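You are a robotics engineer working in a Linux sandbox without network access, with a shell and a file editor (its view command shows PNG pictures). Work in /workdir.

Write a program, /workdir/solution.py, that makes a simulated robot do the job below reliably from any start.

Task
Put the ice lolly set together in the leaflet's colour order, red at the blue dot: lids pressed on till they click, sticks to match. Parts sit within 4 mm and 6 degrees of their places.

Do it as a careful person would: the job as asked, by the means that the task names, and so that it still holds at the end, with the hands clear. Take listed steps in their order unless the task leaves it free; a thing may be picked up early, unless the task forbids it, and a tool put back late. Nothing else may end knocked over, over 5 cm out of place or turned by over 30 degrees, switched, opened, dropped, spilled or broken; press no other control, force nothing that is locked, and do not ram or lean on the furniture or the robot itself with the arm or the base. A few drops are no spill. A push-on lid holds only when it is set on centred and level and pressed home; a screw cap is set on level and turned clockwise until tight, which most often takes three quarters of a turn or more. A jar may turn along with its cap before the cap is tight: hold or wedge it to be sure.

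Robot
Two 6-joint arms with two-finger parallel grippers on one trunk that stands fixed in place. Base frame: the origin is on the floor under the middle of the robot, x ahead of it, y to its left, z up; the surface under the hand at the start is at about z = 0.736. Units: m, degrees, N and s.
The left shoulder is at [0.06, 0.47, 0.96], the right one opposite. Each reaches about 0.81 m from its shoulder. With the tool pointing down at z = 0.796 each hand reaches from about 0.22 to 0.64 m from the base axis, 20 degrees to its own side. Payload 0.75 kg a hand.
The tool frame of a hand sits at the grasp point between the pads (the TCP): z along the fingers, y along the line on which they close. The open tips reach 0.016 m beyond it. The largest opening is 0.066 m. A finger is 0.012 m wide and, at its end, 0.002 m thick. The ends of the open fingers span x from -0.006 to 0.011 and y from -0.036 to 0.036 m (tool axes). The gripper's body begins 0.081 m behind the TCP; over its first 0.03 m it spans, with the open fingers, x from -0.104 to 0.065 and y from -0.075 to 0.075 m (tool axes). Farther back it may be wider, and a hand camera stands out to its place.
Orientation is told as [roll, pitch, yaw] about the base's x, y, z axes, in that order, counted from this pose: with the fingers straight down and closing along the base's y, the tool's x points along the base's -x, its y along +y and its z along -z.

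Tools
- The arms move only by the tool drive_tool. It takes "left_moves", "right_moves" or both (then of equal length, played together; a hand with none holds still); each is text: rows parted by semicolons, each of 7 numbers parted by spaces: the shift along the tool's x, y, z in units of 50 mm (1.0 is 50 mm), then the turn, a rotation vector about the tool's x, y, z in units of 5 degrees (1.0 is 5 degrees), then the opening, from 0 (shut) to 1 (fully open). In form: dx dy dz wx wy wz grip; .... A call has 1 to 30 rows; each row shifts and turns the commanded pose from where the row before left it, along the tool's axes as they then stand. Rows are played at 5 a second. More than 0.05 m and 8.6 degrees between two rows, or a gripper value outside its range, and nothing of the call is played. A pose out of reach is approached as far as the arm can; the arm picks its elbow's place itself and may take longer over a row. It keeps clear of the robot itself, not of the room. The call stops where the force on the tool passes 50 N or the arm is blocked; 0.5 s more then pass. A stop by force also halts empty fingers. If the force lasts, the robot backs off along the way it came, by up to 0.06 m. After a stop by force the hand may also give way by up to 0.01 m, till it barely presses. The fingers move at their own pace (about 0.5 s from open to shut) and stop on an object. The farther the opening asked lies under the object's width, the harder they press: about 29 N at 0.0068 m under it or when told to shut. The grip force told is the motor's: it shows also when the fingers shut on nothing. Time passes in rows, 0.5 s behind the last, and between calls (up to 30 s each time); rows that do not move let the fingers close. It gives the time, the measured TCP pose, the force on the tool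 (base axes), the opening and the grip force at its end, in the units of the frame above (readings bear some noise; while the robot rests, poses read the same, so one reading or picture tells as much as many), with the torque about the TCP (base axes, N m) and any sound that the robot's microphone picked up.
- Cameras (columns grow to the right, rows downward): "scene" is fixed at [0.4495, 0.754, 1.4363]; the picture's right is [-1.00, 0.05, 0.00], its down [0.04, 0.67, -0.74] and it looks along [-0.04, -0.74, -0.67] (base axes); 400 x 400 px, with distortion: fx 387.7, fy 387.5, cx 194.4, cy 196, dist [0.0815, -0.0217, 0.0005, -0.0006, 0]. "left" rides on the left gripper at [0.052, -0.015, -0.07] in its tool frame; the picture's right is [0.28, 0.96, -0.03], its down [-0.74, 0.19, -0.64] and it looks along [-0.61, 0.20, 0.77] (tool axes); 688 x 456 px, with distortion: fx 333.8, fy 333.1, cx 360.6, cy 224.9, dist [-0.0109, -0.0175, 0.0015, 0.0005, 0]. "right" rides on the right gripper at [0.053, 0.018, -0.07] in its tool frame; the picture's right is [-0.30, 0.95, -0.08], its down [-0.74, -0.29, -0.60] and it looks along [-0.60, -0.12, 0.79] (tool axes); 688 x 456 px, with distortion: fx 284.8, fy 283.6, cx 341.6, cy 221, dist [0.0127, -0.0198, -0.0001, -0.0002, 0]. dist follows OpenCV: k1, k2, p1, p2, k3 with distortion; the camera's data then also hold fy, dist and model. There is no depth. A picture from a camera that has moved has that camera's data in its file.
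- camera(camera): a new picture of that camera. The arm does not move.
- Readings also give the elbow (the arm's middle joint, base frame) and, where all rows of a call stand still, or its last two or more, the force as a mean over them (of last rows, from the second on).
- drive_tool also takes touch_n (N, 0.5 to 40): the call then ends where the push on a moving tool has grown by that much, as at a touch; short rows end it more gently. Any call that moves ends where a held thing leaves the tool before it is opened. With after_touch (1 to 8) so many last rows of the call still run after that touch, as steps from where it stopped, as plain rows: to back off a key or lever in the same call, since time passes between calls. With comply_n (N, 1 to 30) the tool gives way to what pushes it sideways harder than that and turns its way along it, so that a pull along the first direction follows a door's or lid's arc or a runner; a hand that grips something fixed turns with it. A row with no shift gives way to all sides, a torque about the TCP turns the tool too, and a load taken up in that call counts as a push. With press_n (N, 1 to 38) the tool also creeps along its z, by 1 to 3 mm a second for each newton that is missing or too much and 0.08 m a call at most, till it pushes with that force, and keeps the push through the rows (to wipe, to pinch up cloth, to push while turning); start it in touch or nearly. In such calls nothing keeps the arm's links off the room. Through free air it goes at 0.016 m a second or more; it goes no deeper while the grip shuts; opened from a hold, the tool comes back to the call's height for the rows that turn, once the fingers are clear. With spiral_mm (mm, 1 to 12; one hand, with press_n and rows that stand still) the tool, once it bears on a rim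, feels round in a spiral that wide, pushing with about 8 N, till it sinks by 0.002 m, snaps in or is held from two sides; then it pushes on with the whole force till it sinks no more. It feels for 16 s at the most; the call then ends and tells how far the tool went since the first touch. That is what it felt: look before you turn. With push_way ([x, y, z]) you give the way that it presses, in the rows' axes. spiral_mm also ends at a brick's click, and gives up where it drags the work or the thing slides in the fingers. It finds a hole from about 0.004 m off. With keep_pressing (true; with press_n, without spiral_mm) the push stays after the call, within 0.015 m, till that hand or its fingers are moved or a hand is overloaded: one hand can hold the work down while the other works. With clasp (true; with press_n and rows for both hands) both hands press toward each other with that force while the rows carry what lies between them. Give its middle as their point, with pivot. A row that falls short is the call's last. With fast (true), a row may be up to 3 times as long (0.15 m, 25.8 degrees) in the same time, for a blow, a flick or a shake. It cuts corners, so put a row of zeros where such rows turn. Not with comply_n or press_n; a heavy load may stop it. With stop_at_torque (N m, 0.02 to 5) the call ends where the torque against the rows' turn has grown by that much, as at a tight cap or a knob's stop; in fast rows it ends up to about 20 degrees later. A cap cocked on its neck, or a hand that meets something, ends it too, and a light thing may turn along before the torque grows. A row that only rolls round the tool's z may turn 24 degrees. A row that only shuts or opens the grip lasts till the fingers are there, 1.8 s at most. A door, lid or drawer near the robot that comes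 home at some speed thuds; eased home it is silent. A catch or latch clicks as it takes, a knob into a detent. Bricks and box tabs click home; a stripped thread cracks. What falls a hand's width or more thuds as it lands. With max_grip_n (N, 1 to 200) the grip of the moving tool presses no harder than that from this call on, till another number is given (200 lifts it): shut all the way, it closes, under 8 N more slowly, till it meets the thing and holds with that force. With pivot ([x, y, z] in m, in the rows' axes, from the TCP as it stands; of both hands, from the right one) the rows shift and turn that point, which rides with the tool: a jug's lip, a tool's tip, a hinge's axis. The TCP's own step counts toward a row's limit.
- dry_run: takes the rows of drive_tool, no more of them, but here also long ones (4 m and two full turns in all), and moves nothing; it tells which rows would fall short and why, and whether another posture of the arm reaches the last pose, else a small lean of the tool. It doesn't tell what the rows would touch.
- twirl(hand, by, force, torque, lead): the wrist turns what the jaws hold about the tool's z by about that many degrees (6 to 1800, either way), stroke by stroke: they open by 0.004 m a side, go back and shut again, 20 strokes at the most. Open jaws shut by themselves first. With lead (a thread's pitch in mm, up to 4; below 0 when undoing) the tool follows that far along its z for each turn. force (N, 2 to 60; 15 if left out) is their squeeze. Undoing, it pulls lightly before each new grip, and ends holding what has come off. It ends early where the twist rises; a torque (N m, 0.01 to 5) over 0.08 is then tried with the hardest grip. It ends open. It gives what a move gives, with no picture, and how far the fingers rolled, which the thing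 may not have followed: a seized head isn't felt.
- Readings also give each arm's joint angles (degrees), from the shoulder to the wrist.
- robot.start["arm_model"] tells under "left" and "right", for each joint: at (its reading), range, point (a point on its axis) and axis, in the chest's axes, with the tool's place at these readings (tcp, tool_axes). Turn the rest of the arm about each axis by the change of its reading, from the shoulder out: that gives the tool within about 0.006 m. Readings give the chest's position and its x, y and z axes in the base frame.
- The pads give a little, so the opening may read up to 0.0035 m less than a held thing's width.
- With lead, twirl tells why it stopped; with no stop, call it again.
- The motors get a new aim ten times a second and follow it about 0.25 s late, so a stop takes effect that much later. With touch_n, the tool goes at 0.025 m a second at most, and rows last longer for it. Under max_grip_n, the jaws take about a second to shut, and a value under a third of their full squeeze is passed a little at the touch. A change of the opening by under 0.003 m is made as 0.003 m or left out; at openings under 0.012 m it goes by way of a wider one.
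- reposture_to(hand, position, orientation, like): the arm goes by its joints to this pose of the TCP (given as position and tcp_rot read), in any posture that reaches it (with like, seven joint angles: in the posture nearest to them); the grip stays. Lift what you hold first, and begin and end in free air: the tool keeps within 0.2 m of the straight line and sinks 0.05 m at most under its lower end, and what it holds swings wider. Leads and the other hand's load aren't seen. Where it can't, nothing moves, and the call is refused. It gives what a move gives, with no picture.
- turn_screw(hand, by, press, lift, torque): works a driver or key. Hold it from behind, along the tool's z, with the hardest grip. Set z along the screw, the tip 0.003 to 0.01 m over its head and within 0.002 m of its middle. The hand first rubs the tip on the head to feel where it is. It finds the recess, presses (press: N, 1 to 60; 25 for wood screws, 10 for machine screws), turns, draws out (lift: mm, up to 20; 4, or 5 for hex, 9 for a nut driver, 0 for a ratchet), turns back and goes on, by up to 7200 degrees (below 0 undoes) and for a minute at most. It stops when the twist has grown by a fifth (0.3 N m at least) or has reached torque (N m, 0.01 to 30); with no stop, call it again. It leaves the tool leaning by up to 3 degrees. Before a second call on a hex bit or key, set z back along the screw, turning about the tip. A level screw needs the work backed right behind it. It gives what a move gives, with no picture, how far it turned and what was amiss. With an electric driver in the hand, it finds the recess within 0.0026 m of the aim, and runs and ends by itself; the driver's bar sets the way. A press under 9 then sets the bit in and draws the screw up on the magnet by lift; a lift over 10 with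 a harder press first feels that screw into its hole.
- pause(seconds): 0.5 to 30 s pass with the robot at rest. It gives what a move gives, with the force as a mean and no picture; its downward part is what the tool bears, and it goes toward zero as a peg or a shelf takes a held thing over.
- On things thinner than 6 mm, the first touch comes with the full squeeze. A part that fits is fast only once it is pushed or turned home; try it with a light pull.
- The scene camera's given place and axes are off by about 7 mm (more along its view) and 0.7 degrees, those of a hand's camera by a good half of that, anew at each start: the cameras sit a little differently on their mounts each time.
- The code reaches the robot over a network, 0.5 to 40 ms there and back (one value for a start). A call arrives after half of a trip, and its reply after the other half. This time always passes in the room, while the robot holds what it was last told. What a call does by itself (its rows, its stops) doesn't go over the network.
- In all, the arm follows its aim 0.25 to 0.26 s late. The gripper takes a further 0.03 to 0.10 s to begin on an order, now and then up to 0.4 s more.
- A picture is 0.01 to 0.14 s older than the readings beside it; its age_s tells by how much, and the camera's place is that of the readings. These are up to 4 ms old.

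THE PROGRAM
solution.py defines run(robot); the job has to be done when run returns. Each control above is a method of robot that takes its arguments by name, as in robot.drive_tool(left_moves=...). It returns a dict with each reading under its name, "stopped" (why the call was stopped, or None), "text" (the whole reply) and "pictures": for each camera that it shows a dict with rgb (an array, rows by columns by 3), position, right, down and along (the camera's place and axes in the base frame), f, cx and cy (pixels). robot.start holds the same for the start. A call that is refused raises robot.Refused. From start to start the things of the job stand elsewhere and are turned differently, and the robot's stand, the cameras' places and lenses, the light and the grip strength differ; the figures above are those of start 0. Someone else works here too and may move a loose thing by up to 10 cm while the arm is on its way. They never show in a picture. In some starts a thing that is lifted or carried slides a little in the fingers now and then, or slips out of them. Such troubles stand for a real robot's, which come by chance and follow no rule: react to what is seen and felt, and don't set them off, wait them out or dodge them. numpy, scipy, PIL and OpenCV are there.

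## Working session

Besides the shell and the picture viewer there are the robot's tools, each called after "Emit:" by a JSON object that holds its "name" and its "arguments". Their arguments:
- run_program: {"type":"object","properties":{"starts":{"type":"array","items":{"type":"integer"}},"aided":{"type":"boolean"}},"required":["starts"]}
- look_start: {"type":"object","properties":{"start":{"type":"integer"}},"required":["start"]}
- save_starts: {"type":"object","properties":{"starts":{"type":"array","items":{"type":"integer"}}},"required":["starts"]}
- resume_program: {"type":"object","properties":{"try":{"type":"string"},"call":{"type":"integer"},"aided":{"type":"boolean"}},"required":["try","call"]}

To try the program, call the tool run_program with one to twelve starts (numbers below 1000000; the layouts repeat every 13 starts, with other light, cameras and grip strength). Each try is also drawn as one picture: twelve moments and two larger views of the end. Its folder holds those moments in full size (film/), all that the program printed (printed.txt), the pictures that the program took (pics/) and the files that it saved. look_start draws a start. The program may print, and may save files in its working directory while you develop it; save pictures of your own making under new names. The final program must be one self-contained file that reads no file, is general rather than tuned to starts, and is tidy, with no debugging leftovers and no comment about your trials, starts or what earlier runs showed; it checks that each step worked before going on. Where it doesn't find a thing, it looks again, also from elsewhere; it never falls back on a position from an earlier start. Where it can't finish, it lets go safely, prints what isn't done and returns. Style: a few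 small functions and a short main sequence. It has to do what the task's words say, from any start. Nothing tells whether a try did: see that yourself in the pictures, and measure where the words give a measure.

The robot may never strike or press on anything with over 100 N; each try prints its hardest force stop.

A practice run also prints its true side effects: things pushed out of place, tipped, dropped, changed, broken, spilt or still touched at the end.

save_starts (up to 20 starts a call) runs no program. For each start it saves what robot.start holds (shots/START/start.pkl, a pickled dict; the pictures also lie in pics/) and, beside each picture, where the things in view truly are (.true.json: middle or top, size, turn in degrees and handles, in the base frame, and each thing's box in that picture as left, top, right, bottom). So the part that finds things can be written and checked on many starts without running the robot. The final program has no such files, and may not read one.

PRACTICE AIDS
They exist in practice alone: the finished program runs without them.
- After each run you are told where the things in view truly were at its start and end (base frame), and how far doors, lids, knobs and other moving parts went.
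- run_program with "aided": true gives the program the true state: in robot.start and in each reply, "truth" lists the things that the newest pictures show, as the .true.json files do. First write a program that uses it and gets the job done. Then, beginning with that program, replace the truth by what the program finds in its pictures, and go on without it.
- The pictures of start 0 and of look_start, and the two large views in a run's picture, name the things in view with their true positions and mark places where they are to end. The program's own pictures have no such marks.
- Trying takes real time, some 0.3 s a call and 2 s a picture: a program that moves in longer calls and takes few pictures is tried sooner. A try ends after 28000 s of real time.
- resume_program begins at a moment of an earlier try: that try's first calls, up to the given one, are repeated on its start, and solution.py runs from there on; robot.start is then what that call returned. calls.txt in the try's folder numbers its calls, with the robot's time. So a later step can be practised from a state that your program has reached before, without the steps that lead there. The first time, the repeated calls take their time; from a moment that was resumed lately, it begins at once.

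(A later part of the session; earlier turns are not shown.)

```bash
cd /workdir && cat src/p5_paths.py src/p6_find.py
```

```text
# ---------------------------------------------------------------- paths and viewpoints

HOVER = 0.0015


def strain(q):
    """How awkward a posture is."""
    return (np.maximum(0, np.maximum(LOWEST - q, q - HIGHEST) / (15 * DEG) + 1) ** 2).sum() + 0.1 * (q[3] ** 2 + 0.3 * q[5] ** 2)


def raised(arm, q):
    """A posture and others that lie ever higher over it."""
    lifts = np.array([(-10, 0), (-14, 12), (-25, 0), (-32, 20), (-50, 20), (-60, 40)]) * DEG
    straight = [arm.solve(shift(z=height) @ arm.tool(q)) for height in (0.04, 0.08)]
    swung = [np.clip(q + np.r_[0, lift, 0, 0, 0], np.minimum(q, LOWEST), np.maximum(q, HIGHEST)) for lift in lifts]
    return [tuple(via) for via in (q, *straight, *swung) if via is not None]


def route(arm, goal, margin=0.03):
    """A free path to the goal, with the hand raised on the way as far as needed; None if there is none."""
    obstacles, start = arm.scene.obstacles() + arm.other.bodies(), arm.joints()
    ends = [(arm.tool(q)[:3, 3], clearance(arm.bodies(q), obstacles, margin)) for q in (start, goal)]

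    def clear(q):
        needed = min(margin, *(gap - 0.002 + 5 * margin * norm(arm.tool(q)[:3, 3] - place) for place, gap in ends))
        return clearance(arm.bodies(q), obstacles, margin) >= needed and arm.tool(q)[0, 3] > 0.15

    @functools.lru_cache
    def free(a, b):
        return all(clear(q) for q in arm.between(a, b, margin))

    up, down = raised(arm, start), raised(arm, goal)
    ceiling = [(TABLE, shift(z=0.13) @ arm.scene.pose())] * int(norm((ends[0][0] - ends[1][0])[:2]) > 0.05)
    up_cost, down_cost = ([k + 10 * (clearance(arm.bodies(q), ceiling, 0) < 0) for k, q in enumerate(vias)] for vias in (up, down))
    pairs = sorted(np.ndindex(len(up), len(down)), key=lambda pair: up_cost[pair[0]] + down_cost[pair[1]])
    for middle, (i, j) in itertools.product(([], [tuple(PARKED)]), pairs):
        stops = [up[0], up[i], *middle, down[j], down[0]]
        legs = [leg for leg in zip(stops, stops[1:]) if leg[0] != leg[1]]
        if all(free(*leg) for leg in sorted(legs, key=lambda leg: norm(np.subtract(*leg)))):
            return [q for leg in legs for q in arm.between(*leg)]
    return None


def travel(arm, goal):
    """Go to the goal through free air; the other arm makes room if it has to and holds nothing."""
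    if goal is None:
        raise Trouble(f'the {arm.side} arm cannot reach there')
    if abs(goal - arm.joints()).max() < 2 * DEG:
        return
    path = clearance(arm.bodies(goal), arm.other.bodies(), 0.03) > 0.025 and route(arm, goal)
    if not path and not arm.other.load():
        arm.other.follow(route(arm.other, PARKED) or [])
    if not path and clearance(arm.bodies(goal), arm.other.bodies(), 0.03) > 0.015:
        path = route(arm, goal) or route(arm, goal, 0.018) or route(arm, goal, 0.008)
    if not (path and arm.follow(path)):
        raise Trouble(f'the {arm.side} arm has no free way')


def nudge(arm, step, learn=True):
    """Turn the joints by a little."""
    if len(arm.between(arm.joints(), arm.joints() + step)) > 2 or not arm.follow([arm.joints() + step], learn):
        raise Trouble(f'the {arm.side} arm is not where it should be')


def glide(arm, pose, step=0.005, learn=True):
    """Move the tool to a pose in a straight line."""
    start = arm.tool()
    move = untwist(inv(start) @ pose)
    shares = np.linspace(0, 1, 2 + int(norm(move[:3]) / step))[1:]
    if not arm.follow([arm.reach(start @ twist(share * move)) for share in shares], learn):
        raise Trouble(f'the {arm.side} arm was stopped')


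def settle(arm, pose, point, tolerance, leeway=0.0015):
    """Nudge the sticky joints till a point (tool frame) is near where the pose puts it; leeway is for its height."""
    for attempt in range(12):
        q, slopes, error = arm.joints(), arm.slopes(point), carry(pose, point) - carry(arm.tool(), point)
        step, patience = arm.reach(pose) - q, 1 + attempt / 8
        step[3:] *= abs(step[3:]) > 0.8 * DEG * patience
        log('   settle', error / MM, step / DEG) #dbg
        if not step[3:].any() and norm(error / (tolerance, tolerance, leeway)) < patience:
            return
        step[:3] = np.linalg.solve(slopes[:, :3], error - slopes[:, 3:] @ step[3:])
        step[:3] *= abs(step[:3]) * norm(slopes[:, :3], axis=0) > tolerance / 2
        nudge(arm, step)


def trim(arm, point, target, tolerance):
    """Sink a point (tool frame) to just over a target, from where the shoulder alone will bring it there.

    Only the light joints steer. Tells whether the point was there already.
    """
    for attempt in range(30):
        slopes, error = arm.slopes(point), target - carry(arm.tool(), point)
        aside = np.eye(3) - np.outer(slopes[:, 1] / slopes[2, 1], (0, 0, 1))
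        joints = max(([0, 1, 3], [0, 1, 4]), key=lambda joints: abs(np.linalg.det(slopes[:, joints])))
        step, miss = np.zeros(6), norm(aside @ error)
        log('   trim', error / MM, '%.2f' % (miss / MM)) #dbg
        if error[2] > -0.2 * MM or (miss < tolerance * (1 + attempt / 20) and error[2] > -2 * HOVER):
            return attempt == 0 or error[2] > -0.2 * MM
        step[joints] = np.linalg.solve(slopes[:, joints], error)
        sink = (step[1] + HOVER / slopes[2, 1]) * 0.6 * (error[2] < -2 * HOVER)
        step *= norm(aside @ slopes, axis=0) * abs(step) > 0.6 * tolerance
        step[1] = max(sink, 0)
        nudge(arm, step)
    return False


def viewpoint(arm, points, distance, cost, elevations, avoid):
    """The cheapest posture from which the hand camera sees the points; None if there is none."""
    centre, back, options = points.mean(0), turn(x=-20 * DEG) @ inv(arm.mount()), []
    for azimuth, elevation, far in itertools.product(range(0, 360, 20), elevations, (distance, 1.3 * distance)):
        eye = shift(*centre) @ turn(z=azimuth * DEG) @ turn(y=(90 + elevation) * DEG) @ shift(z=-far)
        for roll in range(0, 360, 30):
            q = arm.solve(eye @ turn(z=roll * DEG) @ back)
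            if q is not None and q[4] > 25 * DEG:
                options.append((strain(q) + 2 * far / distance + cost(q, eye), q, eye[:3, 3]))
    obstacles, best, best_cost = arm.scene.obstacles() + avoid, None, np.inf
    for value, q, eye in sorted(options, key=lambda option: option[0]):
        if value > best_cost:
            break
        if clearance(arm.bodies(q, FULL_OPENING), obstacles, 0.03) >= 0.03 and arm.tool(q)[0, 3] > 0.2:
            bodies = [(shape, shift(*-eye) @ pose) for shape, pose in obstacles if shape is not TABLE]
            value += 8 * (first_hit(bodies, points - eye) < 0.97).mean()
            if value < best_cost:
                best, best_cost = q, value
    return best


def next_view(arm, places, views):
    """A posture, unlike the earlier ones, that shows the places which have been seen least."""
    lens, mount = View(arm.first_picture, arm), arm.mount()
    earlier = np.array([view.read for view in views if view.arm is arm] or [PARKED])
    need = 0.45 ** sum((view.sight(places) for view in views), np.zeros(len(places)))
    nearby = norm(places[:, None] - places, axis=2) < 0.11

    def cost(q, eye):
        novelty = min(2.2, norm((q - earlier) * (2, 1, 1, 1.3, 1, 0.8), axis=1).min())
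        return -1.5 * novelty - 8 * lens.sight(places, arm.tool(q) @ mount) @ need / need.sum()

    target = places[np.argmax(nearby @ need * RNG.uniform(0.7, 1, len(places)))]
    return viewpoint(arm, target[None], 0.3, cost, (55, 70, 85), arm.other.bodies(PARKED))


def survey(arm, places, count, earlier):
    """So many new views of these places, taken from above all that may stand there unseen."""
    views, arm.scene.unseen = [], [(TABLE, shift(z=0.87))]
    for _ in range(count):
        with contextlib.suppress(Trouble):
            travel(arm.other, PARKED)
            travel(arm, next_view(arm, places, earlier + views))
            if arm.opening:
                arm.grip(0)
            views.append(arm.scene.snap(arm))
    arm.scene.unseen = []
    return views


# ---------------------------------------------------------------- finding things

CELL = 0.0025
GRID = np.moveaxis(np.mgrid[0.17:0.85:CELL, -0.56:0.65:CELL], 0, -1)
ON_SIDE, ON_END, UPSIDE_DOWN = turn(x=90 * DEG), turn(y=90 * DEG), turn(x=math.pi)
RESTS = {'stand': [np.eye(4)], 'holder': [np.eye(4)], 'stick': [ON_SIDE, np.eye(4), ON_END],
         'mould': [np.eye(4), ON_SIDE, ON_END, UPSIDE_DOWN], 'lid': [np.eye(4), UPSIDE_DOWN, ON_SIDE, ON_END]}
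SEAT_PLAY = {'mould': spread(0.7, 0.7, 1.5, 1.2, 1.2, 1.5), 'lid': spread(0.5, 0.5, 2, 2, 2, 1.5),
             'stick': spread(1, 1, 1.5, 2, 2, 4)}


def resting(shape, rotation):
    """The shape so turned, with its middle over the origin and its lowest point on the ground."""
    corners = carry(rotation, shape.corners)
    return shift(*-carry(rotation, shape.centre)[:2], -corners[:, 2].min()) @ rotation


def colour_map(views, colour, height):
    """For each cell of the table: the share of views that show the colour at that height over it."""
    points = np.dstack([GRID, np.full(GRID.shape[:2], height)])
    values, sights = np.swapaxes([view.lookup(view.mask(colour), points) for view in views], 0, 1)
    return (values * sights).sum(0) / (sights.sum(0) + 0.5)


def peaks(image, count):
    """The highest local maxima of a map."""
    found = np.argwhere((image > 0.06) & (image >= cv2.dilate(image, np.ones((15, 15)))))
    return sorted(map(tuple, found), key=lambda cell: -image[cell])[:count]


def top_face(scene, shape, rest):
    """The height of a resting shape, and a filter that answers to its top as seen from above."""
    top, span = carry(rest, shape.corners)[:, 2].max(), int(shape.radius / CELL) + 10
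    cells = np.moveaxis(np.mgrid[-span:span + 1, -span:span + 1], 0, -1) * CELL
    rays = np.c_[cells.reshape(-1, 2), np.full((2 * span + 1) ** 2, -10)]
    face = (shape.cast(shift(z=-10) @ scene.scaling() @ shift(z=-top) @ rest, rays)[0] < 1.0008).reshape(cells.shape[:2])
    face = face if shape is SHAPES['mould'] else binary_fill_holes(face)
    near, far = (cv2.dilate(np.uint8(face), np.ones((size, size))) for size in (3, 13))
    around = (far - near) * (1 + 4 * binary_fill_holes(face))
    return top, np.float32(face / face.sum() - around / around.sum())


def spots(scene, part, rest, views):
    """Places and yaws at which the part's top stands out in its colour, the likeliest first."""
    top, face = top_face(scene, part.shape, rest)
    share = colour_map(views, part.colour, carry(scene.pose(), np.array([0, 0, top - 0.001]))[2])
    taken = np.zeros(share.shape, np.uint8)
    for shape, pose in [scene.leaflet] + [(p.shape, p.pose()) for p in scene.placed() if p.colour == part.colour]:
        cells = np.int32((carry(pose, shape.corners)[:, :2] - GRID[0, 0]) / CELL)
        cv2.fillConvexPoly(taken, cv2.convexHull(cells[:, ::-1]), 1)
    yaws, middle = np.arange(0, 180, 15), (len(face) // 2,) * 2
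    scores = np.array([cv2.filter2D(share, -1, cv2.warpAffine(face, cv2.getRotationMatrix2D(middle, int(yaw), 1), face.shape))
                       for yaw in yaws])
    best = scores.max(0) * (1 - taken)
    return [(GRID[i, j] / scene.scale(), yaw * DEG) for i, j in peaks(best, 6) for yaw in yaws[np.argsort(-scores[:, i, j])[:3]]]


def guesses(scene, part, views):
    """Ways to attach a part that are worth a trial."""
    if part.goal and part.goal.parent.root() is scene:
        yield *part.goal[:3], 2 * SEAT_PLAY[part.kind]
    if part.kind == 'stick' and scene.holder.parent:
        for y, x in itertools.product((0, -16, 16), SLOTS):
            yield scene.holder, shift(x * MM, y * MM, 8 * MM), np.eye(4), SEAT_PLAY['stick'] * (3 if y else 1)
    doubt = max(5, 0.1 * part.shape.radius / MM)
    for rotation in RESTS[part.kind]:
        rest, part.parent = resting(part.shape, rotation), None
        lying = abs(rotation[2, 2]) < 0.5
        tilt = 2 if lying else 0.1
        for (spot, yaw), flip in itertools.product(spots(scene, part, rest, views), (0, math.pi)[:1 + lying]):
            yield scene, shift(*spot), turn(z=yaw + flip) @ rest, spread(doubt, doubt, 0.2 + tilt / 2, tilt, tilt, 7)


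def clearest(scene, part, views):
    """The views that show most of the part, the best first."""
    points, scores = carry(part.pose(), part.shape.points[::len(part.shape.points) // 40]), []
    for view in views:
        rays = carry(inv(view.pose), points)
        sight = ((view.sight(points) > 0.1) & (first_hit(sum(scene.around(view, part), []), rays) > 0.97)).mean()
        scores.append((sight > 0.35) * sight ** 3 * view.focal[0] / norm(rays.mean(0)))
    return [views[k] for k in np.argsort(scores)[::-1] if scores[k]]


def confirmed(scene, part, views):
    """Whether the clearest views agree that the part is where it is attached. If not, they leave no trace."""
    before, ayes, noes = scene.belief.state(), 0, 0
    for view in clearest(scene, part, views)[:5]:
        least = SEEN if ayes else PLAINLY_SEEN
        if noes < 2 and (share := scene.measure(view, part, least)) is not None:
            ayes, noes = ayes + (share >= least), noes + (share < least)
    twins = [other for other in scene.placed() if other.kind == part.kind and norm(other.centre() - part.centre()) < 0.015]
    if noes < 2 and ayes >= 2 + noes and len(twins) == 1:
        return True
    scene.belief.restore(before)
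    return False


def orient(scene, views):
    """Turn the stand's frame so that the blue dot lies at its -x end. Tells whether the dot is clear."""
    dot = np.dstack([*np.mgrid[128:133:2, 29:34:2], np.full((3, 3), 4)]) * MM
    seen = [sum(np.prod(view.lookup(view.mask('blue'), carry(scene.stand.pose(), dot * (end, end, 1))), axis=0).mean()
                for view in views) for end in (-1, 1)]
    scene.stand.offset = scene.stand.offset @ turn(z=math.pi * np.argmax(seen))
    return max(seen) > 1 + 2 * min(seen)


def find(scene, part, views):
    """Search the views for a part."""
    for guess in guesses(scene, part, views):
        part.attach(*guess)
        if confirmed(scene, part, views):
            return True
    part.parent = None
    return False


def calibrate(scene, views):
    """Find the stand and, from all views of it, the errors of the arms. Tells whether most views agree."""
    doubts = scene.belief.covariance.copy()
    if not find(scene, scene.stand, views):
        return False
    for again in (False, True):
        if again:
            scene.belief.covariance = doubts
            scene.belief.loosen(scene.stand.slot, spread(20, 20, 0.1, 0.1, 0.1, 5))
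        votes = [(view.arm, (scene.measure(view, scene.stand, 0.7) or 0) >= 0.7) for view in clearest(scene, scene.stand, views)]
    for view in views:
        with view.arm.as_at(view.read):
            view.pose = view.arm.camera()
    agreed = all(votes.count((arm, True)) >= max(3, 2 * votes.count((arm, False))) for arm in scene.arms)
    return agreed and orient(scene, views)


def read_leaflet(scene, views):
    """Find the row of four colours in the leaflet's view from above: it gives their order and the board's place."""
    height, rows = 0.054, []
    maps = [cv2.GaussianBlur(colour_map(views, colour, scene.pose()[2, 3] + height), (0, 0), 2) for colour in COLOURS]
    for cells in itertools.product(*(peaks(share * (GRID[..., 0] > 0.58), 8) for share in maps)):
        order = sorted(range(4), key=lambda k: -cells[k][1])
        steps = np.diff([GRID[cells[k]] for k in order], axis=0)
        if abs(steps - steps.mean(0)).max() < 0.008 and 0.024 < norm(steps.mean(0)) < 0.034:
            rows.append((min(share[cell] for share, cell in zip(maps, cells)), order, cells))
    if not rows or max(rows)[0] < 0.25 or 0 not in (max(rows)[1][0], max(rows)[1][-1]):
        return False
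    _, order, cells = max(rows)
    step, middle = np.polyfit(np.arange(4) - 1.5, [GRID[cells[k]] for k in order], 1)
    width = 14.4 * norm(step) / MM
    board = Shape([(ring(width, 200, 0, at=(0, 100)), ring(width, 10, 280, at=(0, 167)))], step=15)
    foot = shift(-4.55 * norm(step), -height / math.tan(60 * DEG))
    scene.leaflet = board, shift(*middle, scene.pose()[2, 3]) @ turn(z=math.atan2(step[1], step[0])) @ foot
    scene.order = [COLOURS[k] for k in (order if order[0] == 0 else order[::-1])]
    return True
```

```bash
cd /workdir && cat src/p7_plan.py src/p8_handle.py
```

```text
# ---------------------------------------------------------------- grasps

# For each kind: heights at which to hold it and its sizes there (mm), and how well it must be lined up (m).
Kind = namedtuple('Kind', 'holds sizes tolerance')
KINDS = {'mould': Kind((70, 77, 82), (45.4, 25.4), 0.0007), 'lid': Kind((12,), (54, 34), 0.0004),
         'stick': Kind((88, 97), (22.8, 7.5), 0.0003)}
# Where a part is to go, and how deep it goes in there (m).
Goal = namedtuple('Goal', 'parent joint offset depth')
# The tool's pose in the part's frame, the part's width between the pads, and the opening to come with.
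Grasp = namedtuple('Grasp', 'cost arm pose width opening')
BACK_OFF, LIFT, PAD = shift(z=-0.045), 0.04, shift(z=-0.007)


def goal_pose(goal):
    return rigid(goal.parent.pose() @ goal.joint @ goal.offset)


def lowest(arm, tool):
    return carry(tool, arm.hand(0.03).corners)[:, 2].min()


def effort(arm, tool, lift, opening, obstacles):
    """What it costs to bring the tool to a pose, along its fingers or from above; infinite if it cannot be done."""
    postures, gap = [], 0.008
    for pose in (tool, shift(z=lift) @ tool, tool @ BACK_OFF):
        postures.append(arm.solve(pose, 0.6 * bool(arm.load())))
        if postures[-1] is None or lowest(arm, pose) < arm.scene.pose()[2, 3] - 0.002:
            return np.inf
    for q in (*postures, (postures[0] + postures[1]) / 2, (postures[0] + postures[2]) / 2):
        gap = clearance(arm.bodies(q, opening, load=False), obstacles, gap)
        if gap < 0.002:
            return np.inf
    return max(map(strain, postures)) + 2 * (1 + tool[2, 2]) + 400 * (0.008 - gap)


def grasps(scene, part, pose, skews=(0,)):
    """All ways to take the part at this pose, the cheapest first."""
    kind, obstacles, found = KINDS[part.kind], scene.obstacles(part)[1:], []
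    for arm, skew, quarter, lean, hold in itertools.product(scene.arms, skews, range(4), range(-172, 181, 8), kind.holds):
        tool = pose @ shift(z=hold * MM * scene.scale()) @ turn(z=(quarter * 90 + skew) * DEG) @ turn(y=(180 - lean) * DEG) @ PAD
        if tool[2, 2] < -0.3 and abs(tool[2, 1]) < 0.3 and not (skew and quarter % 2):
            across, width = np.roll(kind.sizes, quarter) * MM * scene.scale()
            width = width * math.cos(skew * DEG) + across * abs(math.sin(skew * DEG))
            rise = max(0, scene.pose()[2, 3] + 0.002 - lowest(arm, tool))
            tool, blind = shift(z=rise) @ tool, max(0, 0.05 - norm((inv(pose) @ tool @ arm.nominal_mount)[:2, 3]))
            extra = abs(skew) / 10 + 200 * rise + 60 * blind + kind.holds.index(hold) + RNG.uniform(0, max(0, part.tries - 2))
            for opening in (min(width + room, FULL_OPENING) for room in (0.018, 0.01) if rise < 0.011):
                cost = effort(arm, tool, LIFT, opening, obstacles) + extra + 150 * (width + 0.018 - opening)
                if cost < np.inf:
                    found.append(Grasp(cost, arm, inv(pose) @ tool, width, opening))
                    break
    return sorted(found, key=lambda grasp: grasp.cost)


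def best_way(scene, part, options, goal):
    """The cheapest grasp that also brings the part to the goal, either way round: (cost, grasp, goal)."""
    best, obstacles = (np.inf, None, None), scene.obstacles(part)[1:]
    ends = [(end, goal_pose(end)) for end in (goal, goal._replace(offset=goal.offset @ turn(z=math.pi)))]
    for grasp, (end, pose) in itertools.product(options, ends):
        if grasp.cost < best[0]:
            cost = grasp.cost + effort(grasp.arm, pose @ grasp.pose, goal.depth + 0.015, grasp.width + 0.008, obstacles)
            best = (cost, grasp, end) if cost < best[0] else best
    return best


def stopovers(scene, part):
    """Groups of free places where the part could be set down to be taken anew, the best group first."""
    obstacles, room = scene.obstacles(part)[1:], Shape([block(100, 100, 0, 100, 45)], step=10)
    places = [at for at in itertools.product(np.arange(0.26, 0.56, 0.05), np.arange(-0.3, 0.31, 0.06))
              if clearance([(room, shift(*at, scene.pose()[2, 3]))], obstacles, 0.01) >= 0.01]
    if part.kind == 'stick' and scene.holder.parent:
        slots = [Goal(scene.holder, shift(x * MM, 0, 8 * MM), np.eye(4), 0.03) for x in SLOTS]
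        others = [stick.pose()[:3, 3] for stick in scene.sticks.values() if stick.root() is scene]
        yield [slot for slot in slots if all(norm(goal_pose(slot)[:3, 3] - foot) > 0.03 for foot in others)]
    for rotation in [ON_SIDE] if part.kind == 'stick' else [np.eye(4), ON_SIDE, ON_END]:
        yield [Goal(scene, shift(*np.divide(at, scene.scale())), turn(z=yaw * DEG) @ resting(part.shape, rotation), 0)
               for at in places for yaw in range(0, 180 if rotation[2, 2] > 0.5 else 360, 36)]


def plan_stopover(scene, part, options, goal):
    """A way to a stopover from which the goal is in reach: (cost, grasp, stopover)."""
    onward, best = grasps(scene, part, goal_pose(goal))[:40], (np.inf, None, None)
    for group in stopovers(scene, part):
        for stop in group:
            later = best_way(scene, part, onward, stop)[0]
            if later < best[0]:
                cost, grasp, stop = best_way(scene, part, options, stop)
                best = (cost + later, grasp, stop) if cost + later < best[0] else best
        if best[1]:
            break
    return best


def plan_move(scene, part, options=None):
    """A grasp and where to bring the part with it: to the goal if that can be done, else to a stopover."""
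    pose, goal = rigid(part.pose()), part.goal
    options = options or grasps(scene, part, pose)
    if not options and part.parent is scene:
        options = grasps(scene, part, pose, (-45, -35, -25, -15, 15, 25, 35, 45))
    cost, grasp, end = best_way(scene, part, options, goal)
    if options and grasp is None:
        cost, grasp, end = plan_stopover(scene, part, options, goal)
    if grasp is None:
        part.tries += 2
        raise Trouble(f'there is no way to bring the {part} to its place')
    return grasp, end


# ---------------------------------------------------------------- handling

HELD_PLAY, TABLE_PLAY = spread(1.5, 0.7, 1.5, 1.2, 2, 1.2), spread(3, 3, 1, 2, 2, 4)
HOME_PLAY = {'mould': spread(0.7, 0.7, 0.3, 1.2, 1.2, 1.5), 'lid': spread(0.4, 0.4, 0.5, 0.6, 0.6, 1), 'stick': SEAT_PLAY['stick']}
SHOULDER, TIPS, SEATED = np.eye(6)[1], np.array([0.002, 0, 0.016]), 0.0022


def look_at(scene, arms, part):
    if scene.look(arms, part)[part] is False:
        part.lose()
        raise Trouble(f'the {part} is not where it was')


def misfit(part, goal):
    """The shift and turn of a part against a goal."""
    return untwist(inv(goal_pose(goal)) @ rigid(part.pose()))


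def tool_over(part, goal, height):
    """The tool pose that holds the part so high over its goal."""
    return goal_pose(goal) @ shift(z=height) @ inv(rigid(part.pose())) @ part.parent.tool()


def foot(part):
    """The middle of a held part's lower end in the tool frame."""
    return carry(inv(part.parent.tool()), part.pose()[:3, 3])


def squeezed(part, arm):
    """The part's pose in the hand once the pads have centred and squared it."""
    local = inv(arm.pose()) @ part.pose()
    axis = local[:3, abs(np.array(KINDS[part.kind].sizes) * MM - arm.get('width')).argmin()]
    local = inv(PAD) @ turn(*Rotation.align_vectors([(0, 1, 0)], [axis * np.sign(axis[1])])[0].as_rotvec()) @ PAD @ local
    return shift(y=-local[1, 3]) @ local


def held_grasp(part):
    arm = part.parent
    return Grasp(0, arm, inv(rigid(part.pose())) @ arm.tool(), arm.get('width') + MM, FULL_OPENING)


def pick(scene, part, grasp):
    """Take a part and lift it clear."""
    arm = grasp.arm
    travel(arm, arm.reach(rigid(part.pose()) @ grasp.pose @ BACK_OFF))
    arm.grip(grasp.opening)
    for short in (0.025, 0):
        look_at(scene, [arm], part)
        pose = rigid(part.pose()) @ grasp.pose
        settle(arm, pose @ shift(z=(inv(pose) @ arm.tool())[2, 3]), np.zeros(3), 0.002, 0.004)
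        glide(arm, pose @ shift(z=-short))
    settle(arm, pose, np.zeros(3), 0.001)
    log(' at grasp', untwist(inv(pose) @ arm.tool()) / UNIT) #dbg
    arm.grip(0)
    log(' width', arm.get('width'), grasp.width) #dbg
    if not 0.4 * grasp.width < arm.get('width') < grasp.width + 0.004:
        arm.grip(grasp.opening)
        part.lose()
        raise Trouble(f'the fingers missed the {part}')
    seated = part.parent is part.goal.parent
    part.attach(arm, np.eye(4), squeezed(part, arm), HELD_PLAY)
    glide(arm, shift(z=max(LIFT, seated * part.goal.depth + 0.015)) @ arm.tool(), 0.008, learn=False)
    scene.look([arm], part)
    log(' in hand', untwist(inv(grasp.pose) @ inv(rigid(part.pose())) @ arm.tool()) / UNIT) #dbg


def watch(scene, part, goal):
    """Set the free hand's camera across the line of sight of the working one. Returns the arms that can see."""
    arm, mouth = part.parent, goal_pose(goal) @ shift(z=goal.depth * scene.scale())
    points = carry(mouth, np.vstack([ring(46, 26, 8), ring(20, 10, 20), ring(20, 10, 40)]))
    sight = points.mean(0) - arm.camera()[:3, 3]
    low = tool_over(part, goal, 0)
    avoid = [body for pose in (arm.tool(), low, low @ BACK_OFF) for body in arm.bodies(arm.solve(pose, np.inf), load=False)]
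    shunned = np.array([sight / norm(sight), mouth[:3, 0]])
    q = viewpoint(arm.other, points, 0.2, lambda q, eye: (shunned @ eye[:3, 2]) ** 2 @ (4, 2), (20, 32, 45, 58), avoid)
    try:
        travel(arm.other, q)
    except Trouble:
        return [arm]
    log(' observer at %.2f, cos %.2f' % (norm(arm.other.camera()[:3, 3] - mouth[:3, 3]), unit(sight) @ unit(mouth[:3, 3] - arm.other.camera()[:3, 3]))) #dbg
    return [arm, arm.other]


def height_over(scene, eyes, part, goal):
    """Measure a held part and its seat anew; returns the part's height over the seat's mouth."""
    seen = scene.look(eyes, goal.parent, part)
    if not any(seen[link] for link in goal.parent.chain()):
        goal.parent.chain()[0].lose()
        raise Trouble(f'the {goal.parent} is not to be seen')
    if seen[part] is False:
        raise Trouble(f'the {part} is not to be seen in the fingers')
    log(' misfit', misfit(part, goal) / UNIT - (0, 0, goal.depth * scene.scale() / MM, 0, 0, 0), goal.parent in seen) #dbg
    return misfit(part, goal)[2] - goal.depth * scene.scale()


def sink(arm, point, depth):
    """Lower a point of the tool frame by the shoulder alone."""
    nudge(arm, SHOULDER * depth / -arm.slopes(point)[2, 1], learn=False)


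def line_up(scene, eyes, part, goal, aside):
    """Hold the part just over the mouth of its seat, as seen in the newest pictures. Returns how high."""
    arm, mouth = part.parent, goal.depth * scene.scale()
    height_over(scene, eyes, part, goal)
    settle(arm, tool_over(part, goal, mouth + 0.007), foot(part), 0.002, 0.003)
    arm.relax(0.7 * SHOULDER)
    for _ in range(4):
        height_over(scene, eyes, part, goal)
        if trim(arm, foot(part), carry(goal_pose(goal), np.r_[aside, mouth]), KINDS[part.kind].tolerance):
            break
    log(' pre', misfit(part, goal) / UNIT - (0, 0, mouth / MM, 0, 0, 0)) #dbg
    return misfit(part, goal)[2] - mouth


def enter(scene, eyes, part, goal):
    """Dip the part's lower end into its seat, after a miss again close by. Returns the tool pose that seats it."""
    arm = part.parent
    for attempt in range(8):
        height = line_up(scene, eyes, part, goal, RNG.standard_normal(2) * 0.12 * MM * attempt)
        seated = tool_over(part, goal, 0)
        for depth in (max(0.002, height + 0.004), 0.003):
            sink(arm, foot(part), depth)
            height = height_over(scene, eyes, part, goal)
            log(' PECK', attempt, '%.1f' % (height / MM)) #dbg
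            if height < -0.0025:
                return seated
            if height > -0.0008:
                break
        sink(arm, foot(part), height - 0.008)
    raise Trouble(f'the {part} does not go in')


def slide_in(scene, eyes, part, goal):
    """Bring a mould or stick down to the bottom of its seat. A mould that catches is eased up and lowered again."""
    arm, seated = part.parent, enter(scene, eyes, part, goal)
    for attempt in range(5):
        glide(arm, shift(z=0.007) @ seated, 0.008, learn=attempt > 0)
        sink(arm, foot(part), misfit(part, goal)[2] + MM * (part.kind == 'mould'))
        log(' down', misfit(part, goal) / UNIT) #dbg
        if part.kind == 'stick' or height_over(scene, eyes, part, goal) + goal.depth * scene.scale() < SEATED:
            return


def snap_on(scene, eyes, lid, goal):
    """Set a lid into its mould and press it home. A click on the way means that it is home already."""
    arm, clicks = lid.parent, lid.parent.clicks
    try:
        enter(scene, eyes, lid, goal)
        press(arm, foot(lid))
    except Trouble:
        if arm.clicks == clicks:
            raise


def press(arm, point):
    """Push a point of the tool frame straight down, ever harder till it clicks, and ease off to a light push."""
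    rest, give = arm.read + arm.sag, -arm.slopes(point)[2] / STIFFNESS
    for force in range(5, 45, 5):
        going = arm.send(arm.between(arm.aim, rest + give * force) + [rest + give * force])
        log(' press', force, arm.get('force'), (arm.aim - arm.read) / DEG, arm.get('position')) #dbg
        if not going:
            break
    arm.send(arm.between(arm.aim, rest + give * 6))


def tamp(arm, lid):
    """Press a lid that lies between the open fingers with their tips."""
    log(' TAMP') #dbg
    glide(arm, shift(z=0.022) @ arm.tool())
    arm.grip(0.011)
    floor = shift(*carry(lid.pose(), np.array([0, 0, 0.013])) - carry(arm.tool(), TIPS)) @ arm.tool()
    settle(arm, shift(z=0.008) @ floor, TIPS, 0.001)
    sink(arm, TIPS, 0.009)
    press(arm, TIPS)
    glide(arm, shift(z=0.015) @ arm.tool(), learn=False)


def judge(part):
    """Note whether a part sits as it should."""
    if part.goal and part.parent is part.goal.parent:
        part.done = part.clicked if part.kind == 'lid' else misfit(part, part.goal)[2] < SEATED
        if part.done:
            part.attach(part.parent, part.joint, part.offset, HOME_PLAY[part.kind])


def place(scene, part, goal):
    """Bring the held part to a goal, let go and look how it sits."""
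    arm, eyes, clicks, snaps = part.parent, [part.parent], part.parent.clicks, goal.depth and part.kind == 'lid'
    travel(arm, arm.reach(tool_over(part, goal, goal.depth * scene.scale() + 0.02)))
    if goal.depth:
        eyes = watch(scene, part, goal)
        (snap_on if snaps else slide_in)(scene, eyes, part, goal)
    else:
        settle(arm, tool_over(part, goal, 0.006), foot(part), 0.003)
        sink(arm, foot(part), 0.007)
    arm.grip(arm.get('width') + 0.009)
    part.attach(*goal[:3], SEAT_PLAY[part.kind] if goal.depth else TABLE_PLAY)
    if snaps and arm.clicks == clicks:
        tamp(arm, part)
    part.clicked = snaps and arm.clicks > clicks
    part.done = part.clicked
    glide(arm, arm.tool() @ BACK_OFF, 0.008)
    look_at(scene, eyes, part)
    log(' SITS', part, misfit(part, goal) / UNIT, part.done) #dbg
    judge(part)
```

```bash
cd /workdir && cat src/p9_job.py src/dev.py src/go.py build.py lg.sh ck.py ov.py off.py sub.py
```

```text
# ---------------------------------------------------------------- the job

PLACES = np.mgrid[0.26:0.75:0.04, -0.46:0.57:0.04, 0.78:0.79].reshape(3, -1).T
MIDDLE = PLACES[(abs(PLACES[:, :2] - (0.38, 0.02)) < (0.1, 0.17)).all(1)]
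OUT_OF_REACH, TRIES = 50, 10


def own_half(arm, places):
    return places[places[:, 1] * np.sign(arm.shoulder[1]) > -0.05]


def review(scene, views):
    """Hold the loose things against fresh views, and search these for whatever is missing."""
    for part in scene.parts[::-1]:
        if part.root() is scene and not part.done and len(best := clearest(scene, part, views)[:3]) > 1:
            if not scene.track(best, part):
                log(' gone', part) #dbg
                part.lose()
    for part in scene.parts:
        if not part.parent and find(scene, part, views):
            log(' found', part, 'on', part.parent, part.centre() / MM, rigid(part.pose())[2, :3]) #dbg
            judge(part)
            if part is scene.stand and not orient(scene, views):
                part.lose()


def explore(scene):
    """Picture the table from both hands till the stand, its dot and the leaflet are found; then find the parts."""
    views, calibrated = [], False
    for _ in range(4):
        for arm in scene.arms:
            views += survey(arm, MIDDLE, 4, [])
            views += survey(arm, own_half(arm, PLACES), 7, views)
        calibrated = calibrated or calibrate(scene, views)
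        log('explore', calibrated, len(views), scene.scale()) #dbg
        if calibrated and read_leaflet(scene, views):
            return review(scene, views)
    raise Trouble('the stand, its dot or the leaflet was not found')


def search(scene, part):
    """Look for a lost thing, first round where it was last seen, then all over the table."""
    views, arms = [], [arm for arm in scene.arms if not arm.load()]
    for radius in (0.12, 0.22, np.inf) if part.last_seen is not None else (np.inf,):
        log('SEARCH', part, radius) #dbg
        near = PLACES if radius == np.inf else PLACES[norm((PLACES - part.last_seen)[:, :2], axis=1) < radius]
        for arm in arms:
            places = own_half(arm, near) if len(arms) > 1 else near
            views += survey(arm, places, (3 + len(places) // 40) * (len(places) > 3), views)
        if views:
            review(scene, views)
        if part.parent:
            return
    part.tries += 5
    raise Trouble(f'the {part} was not found')


def cost_of(scene, part, goals):
    options = grasps(scene, part, rigid(part.pose())) if part.root() and scene.stand.parent else []
    return [min(best_way(scene, part, options, goal)[0], OUT_OF_REACH) if options else OUT_OF_REACH for goal in goals]


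def assign(scene):
    """Give each mould a window within its reach, and each lid and stick its place in the leaflet's order."""
    windows = [Goal(scene.stand, shift(x * MM, 0, 5 * MM), np.eye(4), 0.0451) for x in WINDOWS]
    costs = {mould: cost_of(scene, mould, windows) for mould in scene.moulds}
    row = min(itertools.permutations(scene.moulds), key=lambda row: sum(costs[mould][k] for k, mould in enumerate(row)))
    for window, mould, colour in zip(windows, row, scene.order):
        mould.goal = window
        scene.lids[colour].goal = Goal(mould, shift(z=79 * MM), np.eye(4), 0.006)
        scene.sticks[colour].goal = Goal(scene.lids[colour], shift(z=-56.5 * MM), np.eye(4), 0.0666)


def next_part(scene):
    """The part in a hand, or the next by the leaflet's steps: the hardest first, while there is most room.

    What has failed again and again waits till the others are out of its way.
    """
    held = [part for part in scene.parts if part.parent in scene.arms]
    ranks = {part: (part.tries // 3, list(KINDS).index(part.kind), part.parent is not None) for part in scene.parts
             if part.goal and not part.done and part.tries < TRIES and (part.kind == 'mould' or part.goal.parent.done)}
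    first = held or [part for part in ranks if ranks[part] == min(ranks.values())]
    return max(first, key=lambda part: cost_of(scene, part, [part.goal])[0] % OUT_OF_REACH, default=None)


def advance(scene, part):
    """Bring a part to its place, or to a stopover on the way there."""
    for needed in (part.goal.parent, part):
        if not needed.root():
            search(scene, needed.chain()[0])
    if part.done or not (part.root() and part.goal.parent.root()):
        return
    if part.root() is scene:
        grasp, end = plan_move(scene, part)
        log('MOVE', part, desc(grasp), end.parent) #dbg
        pick(scene, part, grasp)
    place(scene, part, plan_move(scene, part, [held_grasp(part)])[1])


def set_aside(scene, part):
    """Put a held part down on a free place; failing that, let it go where it is."""
    arm = part.parent
    ways = [best_way(scene, part, [held_grasp(part)], stop) for group in stopovers(scene, part) for stop in group if not stop.depth]
    with contextlib.suppress(Trouble):
        if stop := min(ways, key=lambda way: way[0], default=[None])[-1]:
            place(scene, part, stop)
    if arm.load():
        arm.grip(arm.get('width') + 0.01)
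        part.lose()


def recover(scene, arm):
    """After trouble: feel whether the hand still holds its part, and rise clear. A stubborn part is put down."""
    part = arm.load()
    arm.grip(arm.opening)
    if part and arm.get('width') < 0.0015:
        part.lose()
    with contextlib.suppress(Trouble):
        for _ in range(4):
            if arm.tool()[2, 3] < scene.pose()[2, 3] + 0.24:
                glide(arm, shift(z=0.02) @ arm.tool(), learn=False)
    if arm.load() and part.tries >= 3:
        set_aside(scene, part)


def assemble(scene):
    checkpoint(scene) #dbg
    while scene.stand.tries < TRIES and (part := next_part(scene)):
        part.tries += 1
        try:
            advance(scene, part)
        except Trouble as trouble:
            print(f'{part}: {trouble}')
            log('TROUBLE', trouble) #dbg
            for arm in scene.arms:
                recover(scene, arm)
        checkpoint(scene) #dbg


def inspect(scene):
    """Look at the set from both hands and judge anew the topmost part of each lolly. Tells whether all is done."""
    if scene.stand.parent:
        places = PLACES[norm((PLACES - scene.stand.centre())[:, :2], axis=1) < 0.13]
        views = [view for arm in scene.arms for view in survey(arm, places, 2, [])]
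        for part in scene.placed():
            best = clearest(scene, part, views)[:3]
            seen = not best or scene.track(best, part)
            if part.done and not any(other.parent is part for other in scene.parts):
                log(' FINAL', part, seen, len(best), misfit(part, part.goal) / UNIT) #dbg
                judge(part) if seen else part.lose()
    return all(part.done for part in scene.parts if part.goal)


def run(robot):
    scene = Scene(robot)
    try:
        explore(scene)
        assign(scene)
        for _ in range(3):
            assemble(scene)
            if inspect(scene):
                break
        for arm in scene.arms:
            travel(arm, PARKED)
    except (Trouble, robot.Refused) as trouble:
        print(trouble)
    undone = [str(part) for part in scene.parts if part.kind in KINDS and not part.done]
    print('Not done: ' + ', '.join(undone) if undone else 'The lolly set is put together.')


# ================================================================ dev harness
import pickle, time, sys, traceback, os, io, base64, zlib
np.set_printoptions(suppress=True, precision=2, linewidth=200, floatmode='fixed')
UNIT = spread(1, 1, 1, 1, 1, 1)
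FITS, DEV = [], dict(n=0, file=None, pics=True)
T0 = time.time()
def unit(v): return v / norm(v)
def log(*a):
    if DEV['file']: print('#%d' % DEV['n'], *a, file=DEV['file'], flush=True)
def desc(p):
    g = p.pose; return '%s%s%+d%s' % (p.arm.side[0], 'se'[int(abs(g[0, 1]) > .72)], round(math.degrees(math.acos(-g[2, 2])) * np.sign(-g[2, 0])), 'k' if .1 < abs(g[0, 1]) < .9 else '')
def overlay(scene, view, parts=None, z=1):
    im = np.clip(view.rgb[:, :, ::-1], 0, 255).astype(np.uint8).copy()
    if z != 1: im = cv2.resize(im, None, fx=z, fy=z, interpolation=cv2.INTER_CUBIC)
    for p in parts or scene.placed():
        if not p.root(): continue
        e = outline(view, p, inv(view.pose) @ p.pose(), *scene.around(view, p))
        for u in e.pixels: cv2.circle(im, tuple(np.round(((u + .5) * z - .5) * 16).astype(int)), 10, (255, 0, 255), -1, cv2.LINE_AA, 4)
    return im[::-1, ::-1].copy()
def report(scene):
    for view in {id(f[0]): f[0] for f in FITS}.values():
        fs = [f for f in FITS if f[0] is view]
        if not hasattr(view, 'n') or view.n < DEV['n'] - 1: continue
        log('  pic', view.n, view.arm.side[0], ' '.join(p.kind + ':' + ('-' if f is None else '%.2f/%d/%d' % (f.quality, m, f.count)) for v, p, f, m in fs))
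        if DEV['pics']: cv2.imwrite('o%04d.jpg' % view.n, overlay(scene, view, list({f[1] for f in fs})), [1, 90])
    FITS.clear()
_snap = Scene.snap
def snap(self, arm):
    v = _snap(self, arm); v.n = DEV['n']; return v
Scene.snap = snap
Scene.__str__ = lambda s: 'table'
class Tap:
    def __init__(s, robot):
        s.r, s.start, s.Refused, s.log = robot, robot.start, robot.Refused, []
    def __getattr__(s, name):
        if name.startswith('__'): raise AttributeError(name)
        def call(**kw):
            if DEV['pics'] and time.time() - T0 > DEV.get('limit', 3000): log('TIME LIMIT'); print('DEV TIME LIMIT'); raise KeyboardInterrupt
            t = time.time(); r = getattr(s.r, name)(**kw); DEV['n'] += 1; DEV[name] = DEV.get(name, 0) + np.array([time.time() - t, 1])
            s.log.append((name, kw, dict(r, pictures={c: dict(p, rgb=None) for c, p in r.get('pictures', {}).items()})))
            extra = [l for l in r['text'].split('\n') if l.strip() and not l.startswith(('left', 'right', 'chest', 't:', 'stops so'))]
            if name == 'drive_tool' and (extra or r['stopped']): log('  TEXT', extra)
            return r
        return call
class Pick(pickle.Pickler):
    def persistent_id(s, o):
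        if isinstance(o, Tap): return 'tap'
        if isinstance(o, type) and globals().get(o.__name__) is o: return 'class ' + o.__name__
        for k, v in SHAPES.items():
            if o is v: return 'shape ' + k
def thaw(data, tap):
    u = pickle.Unpickler(io.BytesIO(data))
    u.persistent_load = lambda p: tap if p == 'tap' else globals()[p[6:]] if p.startswith('class') else SHAPES[p[6:]]
    scene, DEV['n'], RNG.bit_generator.state = u.load()
    return scene
def checkpoint(scene):
    log('CHECKPOINT cpu %.0f' % time.process_time(), DEV.get('camera'), DEV.get('drive_tool'))
    if DEV['pics']: Pick(open('ck%04d.pkl' % DEV['n'], 'wb')).dump((scene, DEV['n'], RNG.bit_generator.state))
    DEV['parts'] = DEV.get('parts', 99) - 1
    if DEV['parts'] < 0: raise KeyboardInterrupt
_run = run
def run(robot):
    global Scene, assign, explore
    tap = Tap(robot); DEV['file'] = DEV['file'] or open('log.txt', 'w')
    if 'CK' in globals():
        scene = thaw(zlib.decompress(base64.b64decode(CK)), tap); keep = Scene
        def Scene(robot):
            global Scene
            Scene = keep; return scene
        assign = explore = lambda *a: None
    try: _run(tap)
    except KeyboardInterrupt: pass
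    except BaseException: log(traceback.format_exc()); print('CRASH', traceback.format_exc()[-200:])
    finally: pickle.dump(dict(start=tap.start, log=tap.log), open('log.pkl', 'wb'))
import glob,sys,re
full=''.join(open(f).read() for f in sorted(glob.glob('/workdir/src/p*.py')))
clean=''.join(l for l in full.splitlines(True) if not l.rstrip().endswith('#dbg'))
open('/workdir/final.py','w').write(clean)
extra=''.join(open('/workdir/src/%s.py'%n).read() for n in sys.argv[1:] if n!='off')
open('/workdir/main.py','w').write(full+open('/workdir/src/dev.py').read())
if 'off' not in sys.argv: open('/workdir/solution.py','w').write(full+extra if extra else clean)
# lg.sh RUN [from [to [pattern to hide]]]
awk -v a=${2:-0} -v b=${3:-999999} '{if(substr($1,1,1)=="#")n=substr($1,2)+0} n>=a && n<=b' runs/$1/log.txt | grep -v "${4:-^ \|trim\|settle\|pic \|misfit\|pred\|press\|at grasp\|width}" | cut -c1-200
# usage: ck.py RUNDIR CALL [parts] [key=value..] -> builds solution.py that resumes from that checkpoint
import sys,base64,zlib,os
d=open('runs/%s/ck%04d.pkl'%(sys.argv[1],int(sys.argv[2])),'rb').read()
open('src/ckpt.py','w').write("CK=%r\nDEV.update(parts=%s,%s)\n"%(base64.b64encode(zlib.compress(d)).decode(),sys.argv[3] if len(sys.argv)>3 else 99,','.join(sys.argv[4:])))
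os.system('python3 build.py dev ckpt go')
import sys,cv2
from mont import mont
ims=[]
for n in sys.argv[2].split(','):
    im=cv2.imread('runs/%s/o%04d.jpg'%(sys.argv[1],int(n)));cv2.putText(im,n,(5,20),0,0.6,(255,255,0),2);ims.append(im)
mont(ims,int(sys.argv[3]) if len(sys.argv)>3 else 2,scale=float(sys.argv[4]) if len(sys.argv)>4 else 1)
import sys,pickle,time,importlib,os,glob
os.system('python3 /workdir/build.py off')
import main as S
from main import *
from mont import mont
from truth import things
class Stub:
    def __init__(s,start): s.start=start
def getlog(path):
    path=path if '/' in path else 'runs/'+path
    L=pickle.load(open(path+'/log.pkl','rb'));files=sorted(glob.glob(path+'/pics/*.png'),key=lambda f:int(os.path.basename(f).split('_')[0]));cams=[r for n,k,r in L['log'] if n=='camera']
    for r,f in zip(cams,files[len(files)-len(cams):]):
        for p in r['pictures'].values(): p['file']=f
    return L
def pic(p):
    return p if p['rgb'] is not None else dict(p,rgb=cv2.imread(p['file'])[:,:,::-1])
def load(path,upto=None):
    L=getlog(path);scene=Scene(Stub(L['start']));views=[]
    for i,(n,k,r) in enumerate(L['log'][:upto]):
        if n=='drive_tool':
            for a in scene.arms: a.reply=r;a.note(a.solve(a.reading(),np.inf))
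        if n=='camera':
            a=scene.arms[k['camera']=='right'];views.append(View(pic(r['pictures'][a.side]),a));views[-1].truth=r.get('truth');views[-1].n=i+1
    return scene,views
def yaw(p): T=p.pose();return math.degrees(math.atan2(T[1,0],T[0,0]))
def truthify(scene,n):
    th=things(n%13);s=scene.scale();m=iter(scene.moulds);z0=[t for t in th if t['name']=='lolly stand'][0]['foot_top_z'][0]
    for t in th:
        k=t['name'].split()[-1];c=t['name'].split()[0]
        p={'holder':scene.holder,'lid':scene.lids.get(c),'stick':scene.sticks.get(c)}.get(k) if k!='mould' else next(m,None)
        if p: p.attach(scene,shift(*np.array(t['centre'][:2])/s,.008*(k=='stick')),turn(z=t['yaw']*DEG),spread(3,3,.5,2,2,2) if k=='stick' else spread(3,3,.3,.1,.1,1.5))
class End(BaseException): pass
class Replay:
    class Refused(Exception): pass
        s.L=getlog(path);s.start=s.L['start'];s.stop=1e9
        t=open('runs/'+path+'/log.txt').readline();s.base=int(t.split()[0][1:]) if 'CHECKPOINT' in t else 0
    def __getattr__(s,name):
        def call(**kw):
            i=DEV['n']-s.base
            if i>=len(s.L['log']) or DEV['n']>=s.stop or s.L['log'][i][0]!=name or set(kw)!=set(s.L['log'][i][1]) or kw.get('camera')!=s.L['log'][i][1].get('camera'): raise End(DEV['n'])
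            r=s.L['log'][i][2]
            return dict(r,pictures={c:pic(p) for c,p in r['pictures'].items()})
        return call
def replay(path,ck=None,stop=1e9,quiet=False):
    "returns (scene, {function name: its locals}) where the replay ended"
    R=Replay(path);R.stop=stop;tap=Tap(R);DEV.update(n=0,pics=False,file=None if quiet else sys.stdout)
    keep=S.Scene,S.assign,S.explore
    if ck:
        scene=thaw(open('runs/%s/ck%04d.pkl'%(path,ck),'rb').read(),tap);S.Scene=lambda r:scene;S.assign=S.explore=lambda *a:None
    try: S.run(tap)
    except BaseException as e:
        print('ENDED',repr(e));tb=e.__traceback__;F={}
        while tb: F[tb.tb_frame.f_code.co_name]=dict(tb.tb_frame.f_locals);tb=tb.tb_next
        return F['run']['scene'],F
    finally: S.Scene,S.assign,S.explore=keep
def ckpt(path,ck): return thaw(open('runs/%s/ck%04d.pkl'%(path,ck),'rb').read(),None)
def zoom(scene,view,parts,z=3,pad=25):
    "crop round parts[0]; green = matched edge samples, red = not"
    im=cv2.resize(np.clip(view.rgb[:,:,::-1],0,255).astype(np.uint8),None,fx=z,fy=z,interpolation=cv2.INTER_CUBIC);box=None
    for p in parts:
        e=outline(view,p,inv(view.pose)@p.pose(),*scene.around(view,p))
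        if not len(e.pixels): continue
        f=contrasts(view.channels(p.colour),e,1).max(1)
        for u,c in zip(e.pixels,f): cv2.circle(im,tuple(np.round(((u+.5)*z-.5)*16).astype(int)),16,(0,255,0) if c>.8 else (0,0,255),-1,cv2.LINE_AA,4)
        if box is None: c=view.project(carry(inv(view.pose)@p.pose(),p.shape.corners))[0];box=np.int32(np.maximum(c.min(0)-pad,0)*z),np.int32((c.max(0)+pad)*z)
    return im[box[0][1]:box[1][1],box[0][0]:box[1][0]][::-1,::-1].copy()
VIEWS={}
def _keep(self,arm,f=Scene.snap):
    v=f(self,arm);VIEWS[v.n]=v;return v
Scene.snap=_keep
def sub(f,a,b):
    f='/workdir/src/'+f if '/' not in f else f
    s=open(f).read();assert s.count(a)==1,(f,s.count(a),a);open(f,'w').write(s.replace(a,b))
def between(f,a,b,new):
    f='/workdir/src/'+f;s=open(f).read();i=s.index(a);j=s.index(b,i+1) if b else len(s);open(f,'w').write(s[:i]+new+s[j:])
```

```bash
cd /workdir && ls runs/017_start129 | head -30; cat runs/017_start129/log.txt | tail -30; cat runs/017_start129/printed.txt; tail -5 runs/017_start129/calls.txt; nproc; free -g
```

```text
calls.txt
film
film.png
log.txt
pics
printed.txt
solution.py
#62 explore False 22 0.9928731496189153
#119 explore True 44 0.9932871108225061
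115 334.0 s drive_tool
116 335.7 s drive_tool
117 335.7 s camera
118 339.4 s drive_tool
119 339.5 s camera
2
               total        used        free      shared  buff/cache   available
Mem:               3           0           3           0           0           3
Swap:              0           0           0
```

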